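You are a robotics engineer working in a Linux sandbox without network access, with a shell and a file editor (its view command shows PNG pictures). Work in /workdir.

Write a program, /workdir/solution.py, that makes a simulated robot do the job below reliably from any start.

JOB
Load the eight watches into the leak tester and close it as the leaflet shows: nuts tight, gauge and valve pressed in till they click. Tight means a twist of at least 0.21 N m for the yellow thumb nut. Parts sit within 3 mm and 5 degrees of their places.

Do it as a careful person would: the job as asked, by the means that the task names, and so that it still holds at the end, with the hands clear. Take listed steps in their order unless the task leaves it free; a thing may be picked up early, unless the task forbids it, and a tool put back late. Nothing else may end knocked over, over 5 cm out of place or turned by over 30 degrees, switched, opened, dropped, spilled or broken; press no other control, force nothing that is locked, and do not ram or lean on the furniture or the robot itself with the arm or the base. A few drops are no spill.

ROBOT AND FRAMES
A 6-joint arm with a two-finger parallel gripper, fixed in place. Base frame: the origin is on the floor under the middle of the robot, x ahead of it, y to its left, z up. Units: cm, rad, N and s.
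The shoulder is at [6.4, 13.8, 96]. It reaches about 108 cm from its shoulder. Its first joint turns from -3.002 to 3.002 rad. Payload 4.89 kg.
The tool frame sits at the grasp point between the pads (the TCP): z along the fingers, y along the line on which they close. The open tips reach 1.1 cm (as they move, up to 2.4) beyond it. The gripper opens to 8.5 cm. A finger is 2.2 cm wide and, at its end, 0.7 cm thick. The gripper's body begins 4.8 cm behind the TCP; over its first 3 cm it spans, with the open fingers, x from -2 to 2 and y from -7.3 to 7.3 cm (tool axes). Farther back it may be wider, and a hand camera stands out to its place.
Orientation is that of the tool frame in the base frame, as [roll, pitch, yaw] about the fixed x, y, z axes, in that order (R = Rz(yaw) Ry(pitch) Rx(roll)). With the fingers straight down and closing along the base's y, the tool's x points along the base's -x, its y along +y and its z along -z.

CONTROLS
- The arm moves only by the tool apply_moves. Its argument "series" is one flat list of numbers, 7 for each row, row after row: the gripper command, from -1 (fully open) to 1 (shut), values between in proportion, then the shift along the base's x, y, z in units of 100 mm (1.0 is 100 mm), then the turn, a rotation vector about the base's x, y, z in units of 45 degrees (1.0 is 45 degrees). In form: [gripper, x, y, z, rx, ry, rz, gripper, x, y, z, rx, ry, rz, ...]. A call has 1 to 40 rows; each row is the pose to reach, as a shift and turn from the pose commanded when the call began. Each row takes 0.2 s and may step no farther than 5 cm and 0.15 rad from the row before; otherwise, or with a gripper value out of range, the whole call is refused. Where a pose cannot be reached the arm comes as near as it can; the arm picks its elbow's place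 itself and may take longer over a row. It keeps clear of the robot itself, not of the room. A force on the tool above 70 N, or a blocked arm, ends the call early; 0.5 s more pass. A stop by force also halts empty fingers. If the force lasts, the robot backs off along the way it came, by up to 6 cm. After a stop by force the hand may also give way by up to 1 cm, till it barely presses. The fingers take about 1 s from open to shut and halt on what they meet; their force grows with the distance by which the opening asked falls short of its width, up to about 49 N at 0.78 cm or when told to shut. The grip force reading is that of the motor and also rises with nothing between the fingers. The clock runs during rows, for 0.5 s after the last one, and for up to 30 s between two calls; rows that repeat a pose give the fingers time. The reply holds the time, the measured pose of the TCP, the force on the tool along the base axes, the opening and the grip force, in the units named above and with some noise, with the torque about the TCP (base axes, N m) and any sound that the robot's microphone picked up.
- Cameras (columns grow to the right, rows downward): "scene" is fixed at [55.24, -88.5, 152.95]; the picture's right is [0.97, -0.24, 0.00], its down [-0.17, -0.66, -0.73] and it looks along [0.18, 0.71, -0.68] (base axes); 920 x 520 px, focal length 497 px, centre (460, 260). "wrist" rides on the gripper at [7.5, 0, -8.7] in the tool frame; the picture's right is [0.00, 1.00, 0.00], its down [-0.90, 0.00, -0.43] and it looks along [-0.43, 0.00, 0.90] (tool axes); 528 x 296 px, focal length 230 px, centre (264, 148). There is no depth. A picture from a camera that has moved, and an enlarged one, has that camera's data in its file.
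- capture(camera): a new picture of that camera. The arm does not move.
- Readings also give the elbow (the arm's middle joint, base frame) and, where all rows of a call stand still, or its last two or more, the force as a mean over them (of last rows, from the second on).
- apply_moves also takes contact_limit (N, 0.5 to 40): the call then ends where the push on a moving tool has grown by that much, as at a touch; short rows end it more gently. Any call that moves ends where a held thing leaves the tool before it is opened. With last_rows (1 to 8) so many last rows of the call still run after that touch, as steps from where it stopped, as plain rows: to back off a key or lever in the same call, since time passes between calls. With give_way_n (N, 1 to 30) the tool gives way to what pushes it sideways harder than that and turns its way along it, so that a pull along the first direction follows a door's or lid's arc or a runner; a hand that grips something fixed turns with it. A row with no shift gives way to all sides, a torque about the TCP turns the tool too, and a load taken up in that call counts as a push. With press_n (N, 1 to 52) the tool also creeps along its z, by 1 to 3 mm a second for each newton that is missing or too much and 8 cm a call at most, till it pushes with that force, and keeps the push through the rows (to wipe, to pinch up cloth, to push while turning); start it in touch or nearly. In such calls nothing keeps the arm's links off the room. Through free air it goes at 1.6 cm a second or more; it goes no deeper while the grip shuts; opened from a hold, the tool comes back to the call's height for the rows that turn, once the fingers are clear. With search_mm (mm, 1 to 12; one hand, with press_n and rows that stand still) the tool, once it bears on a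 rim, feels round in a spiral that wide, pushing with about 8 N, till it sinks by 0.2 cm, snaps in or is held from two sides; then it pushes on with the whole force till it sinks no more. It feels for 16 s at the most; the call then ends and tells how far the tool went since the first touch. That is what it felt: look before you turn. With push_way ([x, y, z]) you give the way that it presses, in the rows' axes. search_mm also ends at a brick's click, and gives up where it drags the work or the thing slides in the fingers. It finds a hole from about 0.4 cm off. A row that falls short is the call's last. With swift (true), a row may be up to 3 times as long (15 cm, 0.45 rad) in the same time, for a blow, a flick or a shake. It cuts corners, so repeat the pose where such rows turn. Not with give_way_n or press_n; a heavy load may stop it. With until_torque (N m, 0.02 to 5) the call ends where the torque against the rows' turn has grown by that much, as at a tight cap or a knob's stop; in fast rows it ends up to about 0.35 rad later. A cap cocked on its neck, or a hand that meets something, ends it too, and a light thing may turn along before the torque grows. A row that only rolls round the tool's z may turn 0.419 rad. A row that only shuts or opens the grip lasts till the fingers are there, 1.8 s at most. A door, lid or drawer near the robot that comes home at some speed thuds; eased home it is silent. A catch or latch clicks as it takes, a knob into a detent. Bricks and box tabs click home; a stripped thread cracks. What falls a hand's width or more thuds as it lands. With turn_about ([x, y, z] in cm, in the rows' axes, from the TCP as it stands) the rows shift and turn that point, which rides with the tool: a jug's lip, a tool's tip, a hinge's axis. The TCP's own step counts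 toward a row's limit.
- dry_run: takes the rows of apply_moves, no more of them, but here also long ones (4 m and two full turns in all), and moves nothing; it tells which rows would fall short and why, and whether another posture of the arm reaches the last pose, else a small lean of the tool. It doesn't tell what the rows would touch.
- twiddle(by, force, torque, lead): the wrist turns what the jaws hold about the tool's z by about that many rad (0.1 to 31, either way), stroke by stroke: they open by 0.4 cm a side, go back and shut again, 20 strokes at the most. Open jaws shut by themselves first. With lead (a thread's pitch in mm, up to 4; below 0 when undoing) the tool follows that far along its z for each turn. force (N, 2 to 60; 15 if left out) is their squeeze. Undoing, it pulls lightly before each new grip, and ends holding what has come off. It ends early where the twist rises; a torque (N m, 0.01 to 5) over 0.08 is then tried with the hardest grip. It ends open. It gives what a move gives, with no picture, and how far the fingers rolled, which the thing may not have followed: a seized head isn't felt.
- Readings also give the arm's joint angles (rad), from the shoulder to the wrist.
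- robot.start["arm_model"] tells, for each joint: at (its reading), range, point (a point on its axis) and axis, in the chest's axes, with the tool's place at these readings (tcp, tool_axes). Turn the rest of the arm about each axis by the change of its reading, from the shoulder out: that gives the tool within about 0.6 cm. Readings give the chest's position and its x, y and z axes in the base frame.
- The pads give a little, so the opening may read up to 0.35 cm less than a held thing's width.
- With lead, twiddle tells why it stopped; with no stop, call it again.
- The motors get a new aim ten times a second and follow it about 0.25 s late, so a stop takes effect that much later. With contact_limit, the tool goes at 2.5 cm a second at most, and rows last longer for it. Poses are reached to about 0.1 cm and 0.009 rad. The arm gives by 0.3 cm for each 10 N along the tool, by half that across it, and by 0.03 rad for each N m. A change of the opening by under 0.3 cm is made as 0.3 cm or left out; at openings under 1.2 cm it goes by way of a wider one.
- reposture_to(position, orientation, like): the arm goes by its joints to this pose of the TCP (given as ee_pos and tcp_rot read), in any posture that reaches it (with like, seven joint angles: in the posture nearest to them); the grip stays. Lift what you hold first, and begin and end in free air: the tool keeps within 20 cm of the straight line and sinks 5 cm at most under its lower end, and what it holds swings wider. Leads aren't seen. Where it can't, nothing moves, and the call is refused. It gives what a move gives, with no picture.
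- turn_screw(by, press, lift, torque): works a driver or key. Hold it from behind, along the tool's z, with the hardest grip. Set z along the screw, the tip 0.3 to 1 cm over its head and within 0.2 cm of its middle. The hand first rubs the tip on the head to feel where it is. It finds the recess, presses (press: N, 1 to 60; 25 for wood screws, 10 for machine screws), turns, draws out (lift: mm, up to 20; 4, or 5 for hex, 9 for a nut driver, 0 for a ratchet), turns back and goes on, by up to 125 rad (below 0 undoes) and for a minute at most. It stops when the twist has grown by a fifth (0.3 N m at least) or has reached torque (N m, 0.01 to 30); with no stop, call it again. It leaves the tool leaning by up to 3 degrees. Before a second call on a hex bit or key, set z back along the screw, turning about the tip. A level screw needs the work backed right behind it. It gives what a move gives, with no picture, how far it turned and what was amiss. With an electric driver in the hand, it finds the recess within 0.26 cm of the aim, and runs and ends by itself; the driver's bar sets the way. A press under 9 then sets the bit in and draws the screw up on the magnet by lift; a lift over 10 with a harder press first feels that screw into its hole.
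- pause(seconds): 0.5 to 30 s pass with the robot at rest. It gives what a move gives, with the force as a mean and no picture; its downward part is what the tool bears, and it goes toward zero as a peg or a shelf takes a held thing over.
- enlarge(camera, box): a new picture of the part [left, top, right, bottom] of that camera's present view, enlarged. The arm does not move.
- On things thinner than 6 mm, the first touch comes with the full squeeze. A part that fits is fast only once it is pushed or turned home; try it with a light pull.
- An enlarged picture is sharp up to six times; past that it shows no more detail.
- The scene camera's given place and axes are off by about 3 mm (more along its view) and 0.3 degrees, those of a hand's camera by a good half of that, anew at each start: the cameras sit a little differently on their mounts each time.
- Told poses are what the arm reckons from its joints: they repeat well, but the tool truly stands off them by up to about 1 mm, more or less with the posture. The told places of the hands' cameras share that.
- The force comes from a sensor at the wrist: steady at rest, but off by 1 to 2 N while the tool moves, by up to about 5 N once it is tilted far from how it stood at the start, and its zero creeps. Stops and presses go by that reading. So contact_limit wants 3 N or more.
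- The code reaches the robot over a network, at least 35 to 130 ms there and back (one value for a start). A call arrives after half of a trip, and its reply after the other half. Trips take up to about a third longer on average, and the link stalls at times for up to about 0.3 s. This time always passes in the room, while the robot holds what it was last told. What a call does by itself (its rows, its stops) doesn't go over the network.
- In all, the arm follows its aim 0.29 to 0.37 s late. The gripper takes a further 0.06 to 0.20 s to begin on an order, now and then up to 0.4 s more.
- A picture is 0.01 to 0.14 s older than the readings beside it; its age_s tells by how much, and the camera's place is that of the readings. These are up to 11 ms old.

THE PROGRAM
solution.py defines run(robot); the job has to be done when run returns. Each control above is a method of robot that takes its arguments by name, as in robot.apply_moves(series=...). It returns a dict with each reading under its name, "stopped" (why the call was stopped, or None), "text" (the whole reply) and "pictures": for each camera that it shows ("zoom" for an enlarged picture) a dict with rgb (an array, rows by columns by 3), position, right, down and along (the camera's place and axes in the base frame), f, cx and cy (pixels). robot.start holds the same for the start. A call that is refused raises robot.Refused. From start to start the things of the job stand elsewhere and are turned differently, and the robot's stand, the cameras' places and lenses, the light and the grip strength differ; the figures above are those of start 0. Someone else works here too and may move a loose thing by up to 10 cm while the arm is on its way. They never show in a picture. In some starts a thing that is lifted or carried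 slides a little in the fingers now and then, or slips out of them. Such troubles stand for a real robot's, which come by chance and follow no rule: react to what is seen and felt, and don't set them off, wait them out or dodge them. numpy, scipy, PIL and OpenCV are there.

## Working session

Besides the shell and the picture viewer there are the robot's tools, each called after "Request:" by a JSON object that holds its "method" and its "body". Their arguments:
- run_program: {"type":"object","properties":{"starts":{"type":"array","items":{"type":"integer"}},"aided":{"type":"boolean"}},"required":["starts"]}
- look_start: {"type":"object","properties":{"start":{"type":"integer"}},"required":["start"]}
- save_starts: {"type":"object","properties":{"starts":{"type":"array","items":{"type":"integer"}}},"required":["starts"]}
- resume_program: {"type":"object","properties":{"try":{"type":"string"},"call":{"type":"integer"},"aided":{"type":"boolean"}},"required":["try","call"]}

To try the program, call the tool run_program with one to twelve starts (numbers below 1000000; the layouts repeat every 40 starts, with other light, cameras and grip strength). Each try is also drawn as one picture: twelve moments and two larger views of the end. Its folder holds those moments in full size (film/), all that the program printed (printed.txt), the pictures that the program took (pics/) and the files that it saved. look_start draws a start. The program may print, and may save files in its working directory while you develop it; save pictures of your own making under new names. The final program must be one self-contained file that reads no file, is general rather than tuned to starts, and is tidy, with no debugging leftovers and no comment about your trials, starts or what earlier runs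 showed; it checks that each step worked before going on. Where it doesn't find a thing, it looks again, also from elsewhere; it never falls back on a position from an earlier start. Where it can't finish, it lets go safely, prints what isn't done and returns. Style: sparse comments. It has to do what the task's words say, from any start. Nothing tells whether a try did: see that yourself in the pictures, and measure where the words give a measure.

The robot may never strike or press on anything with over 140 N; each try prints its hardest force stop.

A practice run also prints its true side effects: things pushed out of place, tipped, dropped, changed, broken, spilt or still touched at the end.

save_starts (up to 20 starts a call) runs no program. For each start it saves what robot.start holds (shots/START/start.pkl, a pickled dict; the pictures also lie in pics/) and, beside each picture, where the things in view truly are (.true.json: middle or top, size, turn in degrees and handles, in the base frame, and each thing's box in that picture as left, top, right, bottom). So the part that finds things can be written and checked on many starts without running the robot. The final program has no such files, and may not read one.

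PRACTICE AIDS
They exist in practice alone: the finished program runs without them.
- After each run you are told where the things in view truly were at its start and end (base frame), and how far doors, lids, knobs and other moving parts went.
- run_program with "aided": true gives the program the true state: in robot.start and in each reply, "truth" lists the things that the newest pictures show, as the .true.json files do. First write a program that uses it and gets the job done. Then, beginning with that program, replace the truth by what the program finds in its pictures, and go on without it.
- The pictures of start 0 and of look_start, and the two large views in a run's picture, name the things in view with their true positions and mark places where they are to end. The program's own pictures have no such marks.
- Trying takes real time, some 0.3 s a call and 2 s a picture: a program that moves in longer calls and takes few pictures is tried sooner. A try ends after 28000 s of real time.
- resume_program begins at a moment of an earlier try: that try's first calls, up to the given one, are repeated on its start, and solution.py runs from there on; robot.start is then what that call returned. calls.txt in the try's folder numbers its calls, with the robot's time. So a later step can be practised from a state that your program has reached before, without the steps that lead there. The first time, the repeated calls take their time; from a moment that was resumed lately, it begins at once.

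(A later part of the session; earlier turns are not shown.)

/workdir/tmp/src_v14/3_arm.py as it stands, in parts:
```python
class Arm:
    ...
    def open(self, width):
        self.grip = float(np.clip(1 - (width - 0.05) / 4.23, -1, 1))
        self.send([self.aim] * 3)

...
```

View /workdir/tmp/a.png

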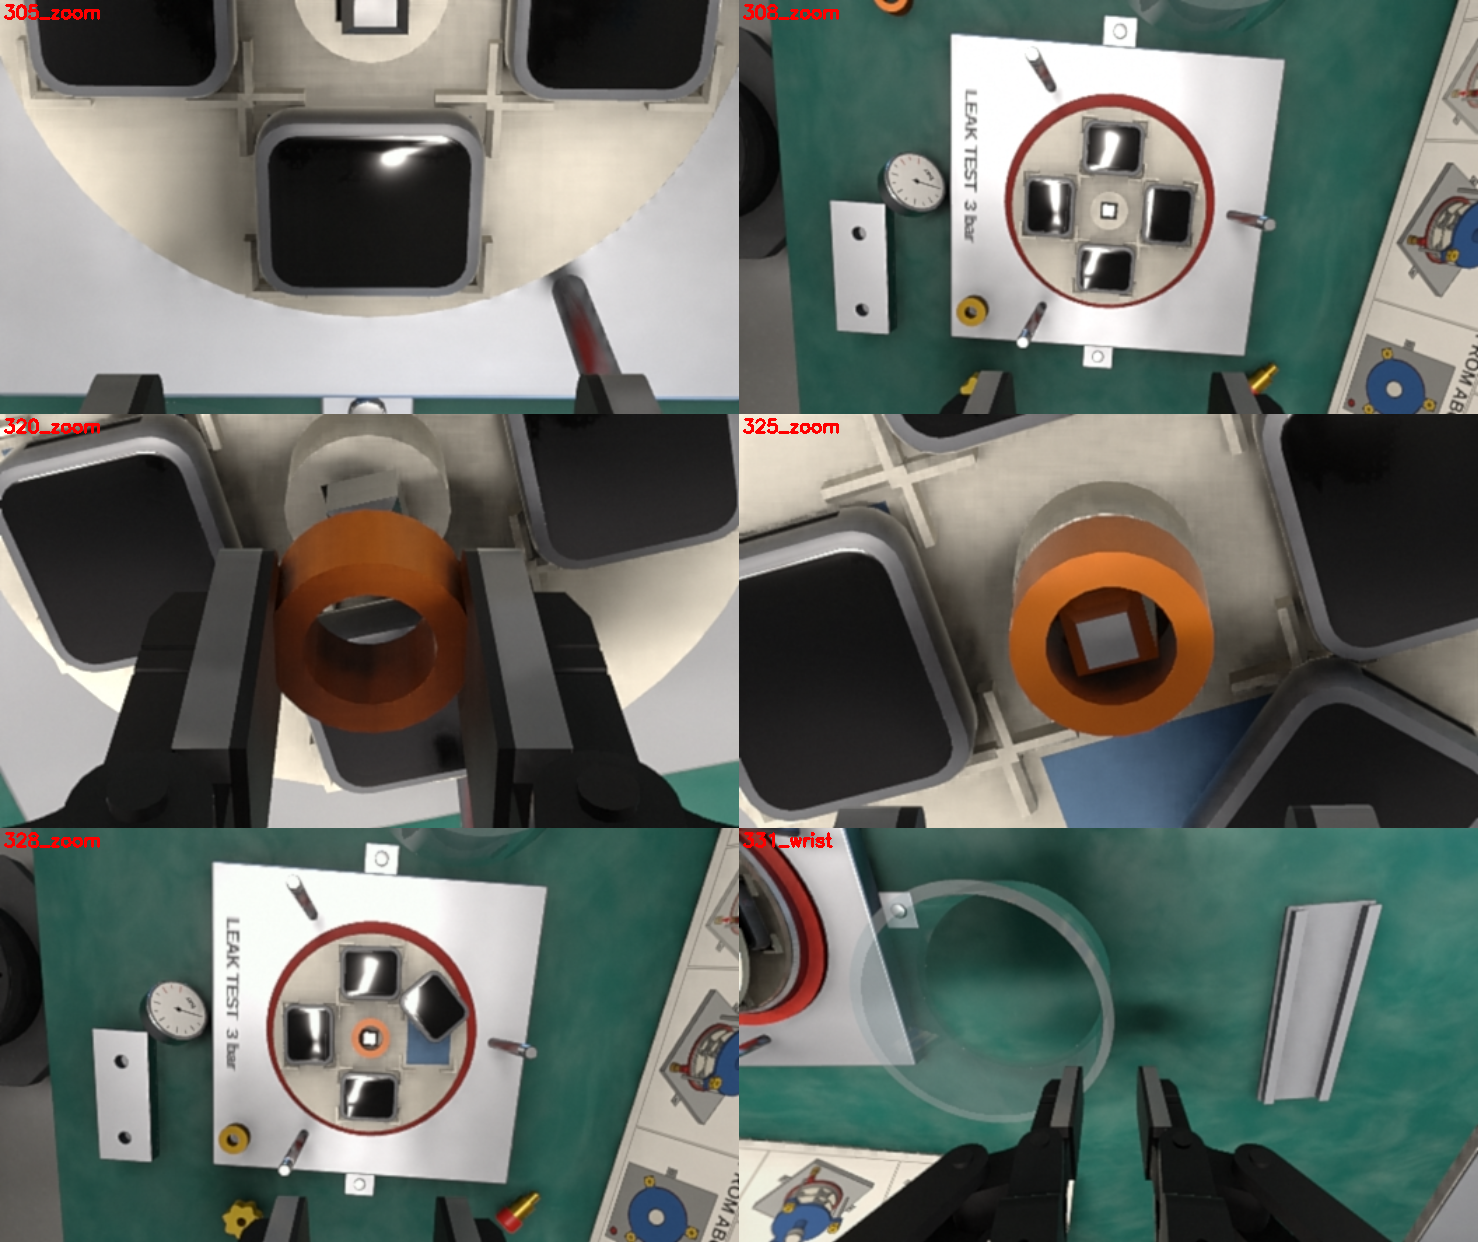

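```bash
cd /workdir && cat src/3_arm.py src/9_debug.py build.py; cat runs/055_start30/pics/320_zoom.json runs/055_start30/pics/325_zoom.json
```

```text
class Arm:
    def __init__(self, robot):
        self.robot, self.state = robot, robot.start
        model = robot.start["arm_model"]
        point, side = np.array(model["point"]), np.array(model["axis"][1])

        def length(a, b):
            return np.linalg.norm(np.cross(point[b] - point[a], side))

        self.hip = point[0] + robot.start["chest position"]
        self.offset = (point[5] - point[0]) @ side
        self.span, self.wrist = length(1, 3) + length(3, 4), length(4, 6) * np.sqrt(0.5)
        self.tool = np.linalg.norm(np.array(model["tcp"]) - point[6]) + self.wrist
        self.roll_limit = model["range"][6][1] - 0.06
        self.aim, self.grip, self.heard = self.pose, -1.0, ""

    @property
    def pose(self):
        return frame(self.state["ee_pos"], Rotation.from_euler("xyz", self.state["tcp_rot"]).as_matrix())

    @property
    def width(self):
        return self.state["grip_width"]

    def posture(self, p, z):
        """The wrist's centre from the hip, the arm's heading and the way of the link before the wrist."""
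        centre = p - self.tool * z - self.hip
        swing = bearing(centre) - np.arcsin(min(1.0, self.offset / np.linalg.norm(centre[:2])))
        return centre, swing, unit(np.cross(z, heading(swing + PI / 2)))

    def underside(self, T):
        centre, swing, link = self.posture(T[:3, 3], T[:3, 2])
        joint, aside = centre - self.wrist * link, -self.offset * heading(swing + PI / 2)
        spine = np.array([centre, joint, joint + aside / 2] + [(joint + aside) * k for k in (1.0, 0.9, 0.8, 0.7)])
        ball = np.vstack([-UP * 5.5, heading(np.arange(6) * PI / 3) * 4.5 - UP * 3.5])
        return (self.hip + spine[:, None] + ball).reshape(-1, 3)

    def solve(self, p, z):
        """Spare reach, and the tool's x axis at zero roll, for a TCP and finger direction."""
        centre, swing, link = self.posture(p, z)
        joint = centre - self.wrist * link
        reach = np.hypot(joint @ heading(swing), joint[2])
        return min(self.span - reach, reach - 18.0), -link

    def roll(self, T):
        zero = self.solve(T[:3, 3], T[:3, 2])[1]
        return np.arctan2(np.cross(zero, T[:3, 0]) @ T[:3, 2], zero @ T[:3, 0])

    def spare(self, T):
        return self.solve(T[:3, 3], T[:3, 2])[0]

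    def reaches(self, T, margin=0.5):
        return self.spare(T) > margin and abs(self.roll(T)) < self.roll_limit

    def within(self, T, margin=0.8):
        for _ in range(12):
            lack = margin - self.spare(T)
            if lack > 0.01:
                T = shifted(T, -lack * heading(bearing(T[:3, 3] - self.hip)))
        return T

    def between(self, A, B, t):
        p = A[:3, 3] + t * (B[:3, 3] - A[:3, 3])
        turn, roll = rotvec(B[:3, :3] @ A[:3, :3].T), self.roll(B) - self.roll(A)
        if np.linalg.norm(turn) < 0.5 and abs(roll) < 2.0:
            return frame(p, turned(t * turn) @ A[:3, :3])
        z = unit(A[:3, 2] + t * (B[:3, 2] - A[:3, 2]))
        x = turned(z * (self.roll(A) + t * roll)) @ self.solve(p, z)[1]
        return frame(p, np.column_stack([x, np.cross(z, x), z]))

    def steps(self, A, B, pace):
        turn = max(np.linalg.norm(rotvec(B[:3, :3] @ A[:3, :3].T)), abs(self.roll(B) - self.roll(A)))
        n = int(np.ceil(max(np.linalg.norm(B[:3, 3] - A[:3, 3]) / pace, turn / 0.12, 1)))
        while True:
            poses = [self.between(A, B, (k + 1) / n) for k in range(n)]
            if all(np.linalg.norm(rotvec(b[:3, :3] @ a[:3, :3].T)) < 0.135 for a, b in zip([A] + poses, poses)):
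                return poses
            n += 1 + n // 6

    def send(self, poses, **options):
        start, rows = self.aim, []
        for T in poses:
            turn = rotvec(T[:3, :3] @ start[:3, :3].T)
            rows += [self.grip, *(T[:3, 3] - start[:3, 3]) / 10, *turn / (PI / 4)]
        self.state = self.robot.apply_moves(series=[float(v) for v in rows], **options)
        self.aim = poses[-1]
        self.heard += "".join(line for line in self.state["text"].splitlines() if line.startswith("heard"))
        log("  move", len(poses), options, np.round(self.aim[:3, 3], 2), self.state["ee_pos"], self.state["force"], self.width, self.state["stopped"] and self.state["stopped"][:70], extra(self.state))  #DBG
        return self.state["stopped"]

    def move(self, *goals, pace=4.0, rest=1, **options):
        """Goes through the goals; returns why the arm stopped early, or None."""
        poses = []
        for goal in goals:
            poses += self.steps(poses[-1] if poses else self.aim, goal, pace)
        poses = [self.within(T, 0.1) for T in poses]
        poses += poses[-1:] * rest
        while poses:
            n, start = 1, self.aim
            while n < min(len(poses), 40) and np.linalg.norm(rotvec(poses[n][:3, :3] @ start[:3, :3].T)) < 2.0:
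                n += 1
            stopped = self.send(poses[:n], **options)
            if stopped:
                self.aim = self.nearest([start] + poses[:n])
                return stopped
            poses = poses[n:]
        return None

    def nearest(self, poses):
        here, best = self.pose, []
        for A, B in zip(poses, poses[1:]):
            way = B[:3, 3] - A[:3, 3]
            t = np.clip((here[:3, 3] - A[:3, 3]) @ way / (way @ way + 1e-9), 0, 1)
            best.append(self.between(A, B, t))
        T = min(best, key=lambda T: np.linalg.norm(T - here))
        return T if np.linalg.norm(T - here) < 0.3 else here

    def resync(self):
        """In free air the tool stands where it is commanded."""
        here = self.pose
        off = np.linalg.norm(here[:3, 3] - self.aim[:3, 3])
        turn = np.linalg.norm(rotvec(here[:3, :3] @ self.aim[:3, :3].T))
        self.aim = self.between(self.aim, here, 1.0 if off > 0.14 or turn > 0.014 else 0.3)

    def open(self, width):
        self.grip = float(np.clip(1 - (width - 0.05) / 4.23, -1, 1))
        self.send([self.aim] * 3)

    @property
    def latched(self):
        """Whether a catch was heard to take, and not to let go again."""
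        return max(self.heard.rfind("snap"), self.heard.rfind("click")) > self.heard.rfind("pop")

    @property
    def empty(self):
        """Whether the fingers have come as far as they were told to."""
        asked = 4.23 * (1 - self.grip) + 0.05
        return self.width < 0.2 or (self.width < asked + 0.06 and self.state["grasp_force"] < 10)
import pickle, time
LOG = []
FAST = False


def log(*a):
    if not LOG:
        LOG.append(open("log.txt", "w"))
    print(*a, file=LOG[0], flush=True)


def extra(state):
    known = ("time", "ee_pos", "tcp_rot", "force", "mean force", "moment", "grip_width", "grasp_force", "joint", "elbow", "chest", "stopped")
    return " | ".join(l[:200] for l in state["text"].split("\n") if not l.startswith(known))


def show(T):
    return "[%.2f %.2f %.2f y%.1f t%.1f]" % (*T[:3, 3], np.degrees(yaw_of(T)), np.degrees(tilt_of(T)))


KEPT = [0]


def keep(tag, views, *data):
    KEPT[0] += 1
    slim = [dict(rgb=np.clip(v.rgb, 0, 255).astype(np.uint8), f=v.f, cx=v.centre[0], cy=v.centre[1], position=v.eye, right=v.pose[:3, 0], down=v.pose[:3, 1], along=v.pose[:3, 2], tool=v.tool, width=2 * v.hand[0, 0, 1], level=v.level) for v in views]
    pickle.dump((slim, *data), open("k%03d_%s_%s.pkl" % (KEPT[0], tag, data[0]), "wb"))


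def unkeep(path):
    slim, *data = pickle.load(open(path, "rb"))
    return [[View(p, tool=p["tool"], width=p["width"], level=p.get("level", 70.0)) for p in slim], *data]


def truth_near(robot, kind, point):
    word = {"ring": "sealing ring", "lid": "pressure lid"}.get(kind, kind)
    near = [t for t in getattr(robot, "seen", []) if word in t["name"] and "centre" in t]
    near.sort(key=lambda t: np.linalg.norm(np.array(t["centre"]) - point))
    return "TRUTH " + str([(t["centre"], t.get("yaw"), t.get("tilt")) for t in near[:1]])


class Counted:
    def __init__(self, robot):
        self.inner, self.start, self.calls = robot, robot.start, 0
        self.Refused, self.seen, self.now = robot.Refused, [], robot.start
        if RESUME:
            self.start = pickle.load(open(RESUME, "rb"))["start"]

    def __getattr__(self, name):
        def call(**k):
            self.calls += 1
            r = getattr(self.inner, name)(**k)
            if r.get("truth"):
                self.seen = r["truth"]
            return r
        return call


def checkpoint(job, name):
    hand, bench = job.hand, job.bench
    state = dict(calls=job.robot.calls, done=job.done, lens=hand.lens, mount=hand.mount, gain=hand.gain, level=hand.level, aim=job.arm.aim, grip=job.arm.grip, start=START[0],
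                 bench={k: v for k, v in vars(bench).items() if k != "loose"}, loose=[dict(vars(f), barred=[]) for f in bench.loose])
    pickle.dump(state, open("c%03d.pkl" % job.robot.calls, "wb"))
    log("\n=====", name, "call", job.robot.calls, "time", job.arm.state["time"], "cpu %.0f" % time.process_time())


START = [None]


def resumed(robot):
    if not RESUME:
        START[0] = {k: v for k, v in robot.start.items()}
        return None
    state = pickle.load(open(RESUME, "rb"))
    now, robot.start, robot.calls = getattr(robot, "now", {}), state["start"], state["calls"]
    START[0] = state["start"]
    job = Job(robot)
    job.done, hand = state["done"], job.hand
    hand.lens, hand.mount, hand.gain, job.arm.aim, job.arm.grip = (state[k] for k in ("lens", "mount", "gain", "aim", "grip"))
    if "ee_pos" in now:
        job.arm.state = now
    if job.arm.aim is None:
        job.arm.aim = job.arm.pose
    hand.level = state.get("level", 70.0)
    job.scout.bench = hand.bench = job.bench = Bench(state["bench"]["base"])
    vars(job.bench).update(state["bench"])
    for d in state["loose"]:
        job.bench.loose.append(Fit(d["kind"], d["pose"]))
        vars(job.bench.loose[-1]).update(d)
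    job.planner = Planner(job.arm, job.bench)
    kinds = [k for k, _ in job.bench.fitted]
    if "lid" not in kinds and "watch" in kinds[-6:] and kinds[-1] != "disc":
        disc = [T for kind, T in job.bench.fitted if kind == "disc"][-1]
        job.pockets = Seat("watch", [disc @ frame(heading(a) * POCKET + UP * DISC_PLATE, yaw=a) for a in np.arange(4) * PI / 2], 0.5)
    if "ee_pos" in now:
        job.scout.record()
    return job
import sys,glob,re,os
final='final' in sys.argv
extra=[a for a in sys.argv[1:] if a.endswith('.py')]
parts=[open(f).read().strip('\n') for f in sorted(glob.glob('/workdir/src/[0-8]*.py'))]
if not final: parts.append(open('/workdir/src/9_debug.py').read().strip('\n'))
res=[a for a in sys.argv[1:] if a.endswith('.pkl')]
if not final: parts.append('RESUME = %r' % (os.path.abspath(res[0]) if res else None))
if 'fast' in sys.argv: parts.append('FAST = True')
parts+=[open(f).read() for f in extra]
text='\n\n\n'.join(parts)+'\n'
if final: text=''.join(l for l in text.splitlines(True) if '#DBG' not in l)
open('/workdir/tmp/lib.py' if 'lib' in sys.argv else '/workdir/solution.py','w').write(text)
compile(text,'solution.py','exec')
{"position": [73.84, -1.71, 94.71], "right": [0.2479, 0.9687, -0.0037], "down": [0.8731, -0.2218, 0.4343], "along": [0.42, -0.1109, -0.9007], "f": 753.2, "cx": 260.4, "cy": 24.7, "age_s": 0.106}{"position": [73.76, -1.67, 98.31], "right": [0.2565, 0.9665, -0.0018], "down": [0.8696, -0.23, 0.4368], "along": [0.4217, -0.1136, -0.8996], "f": 1065.1, "cx": 256.6, "cy": 175.8, "age_s": 0.101}
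```

```bash
cd /workdir && cat > solution.py <<'E'
import numpy as np
def run(robot):
    print(robot.start["text"][:900])
    p = robot.capture(camera="scene")["pictures"]["scene"]
    d = np.array([66.3, 0.3, 81.0]) - np.array(p["position"])
    q = np.array([d @ np.array(p[k]) for k in ("right", "down", "along")])
    u, v = q[0] / q[2] * p["f"] + p["cx"], q[1] / q[2] * p["f"] + p["cy"]
    robot.enlarge(camera="scene", box=[u - 77, v - 44, u + 77, v + 44])
    robot.capture(camera="wrist")
E
```

```text
(no output)
```

Request:
{"method": "resume_program", "body": {"try": "055_start30", "call": 300}}

```text
start 30: the program ran to its end; ended at 551 s after 3 calls; force stops 0; side effects: lk barrel is still touched; picture: runs/056_start30/film.png
truly, at the start (base frame, cm): red sealing ring middle [88.8, 39.1, 75.5], turned 4.0 degrees; clear pressure barrel middle [86.5, 16.0, 77.5], turned 129.0 degrees; blue pressure lid middle [94.2, -42.3, 75.7], turned -52.0 degrees; carousel disc middle [67.0, 42.1, 74.8], turned -135.0 degrees; orange spacer middle [59.8, 6.7, 74.6], turned -58.0 degrees; sealed grey watch middle [68.7, -26.1, 74.5], turned -175.0 degrees; sealed grey watch middle [64.9, -33.5, 74.5], turned -104.0 degrees; sealed grey watch middle [60.2, -53.8, 74.5], turned 33.0 degrees; sealed grey watch middle [85.4, -20.8, 74.5], turned 53.0 degrees; carousel disc middle [67.8, 22.0, 74.8], turned -92.0 degrees; orange spacer middle [65.1, 9.8, 74.6], turned 18.0 degrees; sealed grey watch middle [65.2, -18.4, 74.5], turned -104.0 degrees; sealed grey watch middle [69.3, -48.6, 74.5], turned 140.0 degrees; sealed grey watch middle [75.3, -26.8, 74.5], turned -63.0 degrees; sealed grey watch middle [74.6, -37.6, 74.5], turned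 -102.0 degrees; yellow thumb nut middle [67.0, -40.3, 74.9], turned -86.0 degrees
truly, at the end (base frame, cm): red sealing ring middle [81.1, -3.5, 75.8], turned -37.0 degrees; clear pressure barrel middle [81.0, -3.5, 79.6], turned 129.0 degrees; blue pressure lid middle [94.2, -42.3, 75.7], turned -52.0 degrees; carousel disc middle [81.0, -3.5, 77.6], turned -180.0 degrees; sealed grey watch middle [81.0, 0.5, 77.7], turned 90.0 degrees; sealed grey watch middle [81.2, -7.4, 80.6], turned -88.0 degrees; sealed grey watch middle [77.1, -3.6, 80.5], turned -177.0 degrees; carousel disc middle [81.0, -3.5, 80.4], turned -87.0 degrees; orange spacer middle [81.0, -3.5, 81.8], turned 8.0 degrees; sealed grey watch middle [80.8, 0.4, 80.5], turned 93.0 degrees; sealed grey watch middle [77.1, -3.5, 77.8], turned 179.0 degrees; sealed grey watch middle [84.9, -1.3, 80.9], turned 45.0 degrees; yellow thumb nut middle [67.0, -40.3, 74.9], turned -86.0 degrees; yellow thumb nut middle [75.5, -44.8, 74.9], turned -136.0 degrees; yellow thumb nut middle [71.7, -19.0, 74.9], turned 11.0 degrees; pressure gauge middle [66.0, -3.3, 75.5], turned 126.0 degrees
time: 550.7
ee_pos: [81.01, 3.64, 83.78]
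tcp_rot: [-3.136, -0.003, 3.14]
force: [-0.2, -0.5, -2.7]
moment: [0.21, -0.01, 0.02]
grip_width: 0.68
grasp_force: 44.8
joint angles: [-0.129, 0.766, 0.0, 1.299, 2.063, 1.576, -0.127]
elbow: [35.29, -3.11, 126.6]
joints allow a turn about the tool's z of: [3.142, -2.793]
chest position: [0.01, -0.01, 96.0]
chest axes: [[1.0, 0.0, -0.0001], [0.0, 1.0, 0.0], [0.0001, 0.0, 1.0]]
stopped in row 26: the force on the tool changed by as much as was asked; the commanded pose now lies on the row's line, as far along as the tool got
```

```bash
cd /workdir && python3 - <<'E'
import glob
calls=[l.split() for l in open('runs/055_start30/calls.txt')]
pc=[c for c in calls if c[3] in('capture','enlarge')]
pics=sorted([f.split('/')[-1] for f in glob.glob('runs/055_start30/pics/*.png') if not f.split('/')[-1].startswith('000')],key=lambda f:int(f.split('_')[0]))
print(len(pc),len(pics))
m={c[0]:p for c,p in zip(pc,pics)}
for c in calls[262:292]: print(c,m.get(c[0],''))
E
```

```text
169 169
['263', '479.3', 's', 'apply_moves'] 
['264', '481.0', 's', 'apply_moves'] 
['265', '482.7', 's', 'apply_moves'] 
['266', '482.8', 's', 'enlarge'] 305_zoom.png
['267', '487.2', 's', 'apply_moves'] 
['268', '490.3', 's', 'apply_moves'] 
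['269', '490.4', 's', 'enlarge'] 308_zoom.png
['270', '494.8', 's', 'apply_moves'] 
['271', '496.5', 's', 'apply_moves'] 
['272', '496.6', 's', 'capture'] 312_wrist.png
['273', '502.2', 's', 'apply_moves'] 
['274', '502.3', 's', 'enlarge'] 314_zoom.png
['275', '503.3', 's', 'apply_moves'] 
['276', '505.4', 's', 'apply_moves'] 
['277', '507.3', 's', 'apply_moves'] 
['278', '507.4', 's', 'enlarge'] 318_zoom.png
['279', '512.6', 's', 'apply_moves'] 
['280', '512.7', 's', 'enlarge'] 320_zoom.png
['281', '514.1', 's', 'apply_moves'] 
['282', '516.2', 's', 'apply_moves'] 
['283', '517.7', 's', 'apply_moves'] 
['284', '519.3', 's', 'apply_moves'] 
['285', '519.4', 's', 'enlarge'] 325_zoom.png
['286', '523.0', 's', 'apply_moves'] 
['287', '523.1', 's', 'enlarge'] 328_zoom.png
['288', '527.0', 's', 'apply_moves'] 
['289', '528.5', 's', 'apply_moves'] 
['290', '528.6', 's', 'capture'] 331_wrist.png
['291', '533.1', 's', 'apply_moves'] 
['292', '533.2', 's', 'enlarge'] 333_zoom.png
```

```bash
cd /workdir && sed -i 's/66.3, 0.3, 81.0/81.0, -3.5, 81.0/' solution.py
```

```text
(no output)
```

Request:
{"method": "resume_program", "body": {"try": "055_start30", "call": 282}}

```text
start 30: the program ran to its end; ended at 517 s after 3 calls; force stops 0; side effects: lk spacer is still touched; picture: runs/057_start30/film.png
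truly, at the start (base frame, cm): red sealing ring middle [88.8, 39.1, 75.5], turned 4.0 degrees; clear pressure barrel middle [86.5, 16.0, 77.5], turned 129.0 degrees; blue pressure lid middle [94.2, -42.3, 75.7], turned -52.0 degrees; carousel disc middle [67.0, 42.1, 74.8], turned -135.0 degrees; orange spacer middle [59.8, 6.7, 74.6], turned -58.0 degrees; sealed grey watch middle [68.7, -26.1, 74.5], turned -175.0 degrees; sealed grey watch middle [64.9, -33.5, 74.5], turned -104.0 degrees; sealed grey watch middle [60.2, -53.8, 74.5], turned 33.0 degrees; sealed grey watch middle [85.4, -20.8, 74.5], turned 53.0 degrees; carousel disc middle [67.8, 22.0, 74.8], turned -92.0 degrees; orange spacer middle [65.1, 9.8, 74.6], turned 18.0 degrees; sealed grey watch middle [65.2, -18.4, 74.5], turned -104.0 degrees; sealed grey watch middle [69.3, -48.6, 74.5], turned 140.0 degrees; sealed grey watch middle [75.3, -26.8, 74.5], turned -63.0 degrees; sealed grey watch middle [74.6, -37.6, 74.5], turned -102.0 degrees; yellow thumb nut middle [67.0, -40.3, 74.9], turned -86.0 degrees
truly, at the end (base frame, cm): red sealing ring middle [81.1, -3.5, 75.8], turned -37.0 degrees; clear pressure barrel middle [86.5, 16.0, 77.5], turned 129.0 degrees; blue pressure lid middle [94.2, -42.3, 75.7], turned -52.0 degrees; carousel disc middle [81.0, -3.5, 77.6], turned -180.0 degrees; sealed grey watch middle [81.0, 0.5, 77.7], turned 90.0 degrees; sealed grey watch middle [81.2, -7.4, 80.5], turned -88.0 degrees; sealed grey watch middle [77.1, -3.6, 80.6], turned -177.0 degrees; carousel disc middle [81.0, -3.5, 80.4], turned -87.0 degrees; orange spacer middle [81.0, -3.5, 81.8], turned 8.0 degrees; sealed grey watch middle [80.8, 0.4, 80.5], turned 93.0 degrees; sealed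 grey watch middle [77.1, -3.5, 77.7], turned 179.0 degrees; sealed grey watch middle [84.9, -1.3, 80.9], turned 45.0 degrees; yellow thumb nut middle [67.0, -40.3, 74.9], turned -86.0 degrees; yellow thumb nut middle [75.5, -44.8, 74.9], turned -136.0 degrees; yellow thumb nut middle [71.7, -19.0, 74.9], turned 11.0 degrees; pressure gauge middle [66.0, -3.3, 75.5], turned 126.0 degrees
time: 516.2
ee_pos: [81.12, -3.47, 83.75]
tcp_rot: [-3.138, 0.007, 2.882]
force: [-0.7, -0.4, 0.4]
moment: [0.02, -0.11, 0.03]
grip_width: 2.2
grasp_force: 17.4
joint angles: [-0.225, 0.764, 0.0, 1.306, 2.077, 1.574, 0.035]
elbow: [34.89, -5.91, 126.7]
joints allow a turn about the tool's z of: [2.967, -2.967]
chest position: [-0.0, -0.01, 96.0]
chest axes: [[1.0, 0.0, 0.0001], [0.0, 1.0, 0.0], [-0.0001, 0.0, 1.0]]
stopped in row 6: the force on the tool changed by as much as was asked; the commanded pose now lies on the row's line, as far along as the tool got
```

Request:
{"method": "resume_program", "body": {"try": "055_start30", "call": 281}}

```text
start 30: the program ran to its end; ended at 514 s after 3 calls; force stops 0; side effects: lk spacer is still touched; picture: runs/058_start30/film.png
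truly, at the start (base frame, cm): red sealing ring middle [88.8, 39.1, 75.5], turned 4.0 degrees; clear pressure barrel middle [86.5, 16.0, 77.5], turned 129.0 degrees; blue pressure lid middle [94.2, -42.3, 75.7], turned -52.0 degrees; carousel disc middle [67.0, 42.1, 74.8], turned -135.0 degrees; orange spacer middle [59.8, 6.7, 74.6], turned -58.0 degrees; sealed grey watch middle [68.7, -26.1, 74.5], turned -175.0 degrees; sealed grey watch middle [64.9, -33.5, 74.5], turned -104.0 degrees; sealed grey watch middle [60.2, -53.8, 74.5], turned 33.0 degrees; sealed grey watch middle [85.4, -20.8, 74.5], turned 53.0 degrees; carousel disc middle [67.8, 22.0, 74.8], turned -92.0 degrees; orange spacer middle [65.1, 9.8, 74.6], turned 18.0 degrees; sealed grey watch middle [65.2, -18.4, 74.5], turned -104.0 degrees; sealed grey watch middle [69.3, -48.6, 74.5], turned 140.0 degrees; sealed grey watch middle [75.3, -26.8, 74.5], turned -63.0 degrees; sealed grey watch middle [74.6, -37.6, 74.5], turned -102.0 degrees; yellow thumb nut middle [67.0, -40.3, 74.9], turned -86.0 degrees
truly, at the end (base frame, cm): red sealing ring middle [81.1, -3.5, 75.8], turned -37.0 degrees; clear pressure barrel middle [86.5, 16.0, 77.5], turned 129.0 degrees; blue pressure lid middle [94.2, -42.3, 75.7], turned -52.0 degrees; carousel disc middle [81.0, -3.5, 77.6], turned -180.0 degrees; sealed grey watch middle [81.0, 0.5, 77.7], turned 90.0 degrees; sealed grey watch middle [81.1, -7.4, 80.5], turned -90.0 degrees; sealed grey watch middle [77.2, -3.6, 80.5], turned 180.0 degrees; carousel disc middle [81.1, -3.6, 80.4], turned -90.0 degrees; orange spacer middle [81.0, -3.5, 83.3], turned 4.0 degrees; sealed grey watch middle [81.0, 0.3, 80.5], turned 90.0 degrees; sealed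 grey watch middle [77.1, -3.5, 77.8], turned 179.0 degrees; sealed grey watch middle [84.9, -3.6, 80.5], turned 0.0 degrees; yellow thumb nut middle [67.0, -40.3, 74.9], turned -86.0 degrees; yellow thumb nut middle [75.5, -44.8, 74.9], turned -136.0 degrees; yellow thumb nut middle [71.7, -19.0, 74.9], turned 11.0 degrees; pressure gauge middle [66.0, -3.3, 75.5], turned 126.0 degrees
time: 514.1
ee_pos: [81.15, -3.53, 85.35]
tcp_rot: [-3.138, 0.004, 2.89]
force: [-0.6, -0.5, -0.4]
moment: [0.04, -0.09, 0.04]
grip_width: 2.27
grasp_force: 17.5
joint angles: [-0.225, 0.749, 0.0, 1.288, 2.04, 1.576, 0.026]
elbow: [34.39, -5.81, 127.1]
joints allow a turn about the tool's z of: [2.967, -2.967]
chest position: [-0.0, -0.01, 96.0]
chest axes: [[1.0, 0.0, 0.0], [0.0, 1.0, 0.0], [0.0, 0.0, 1.0]]
```

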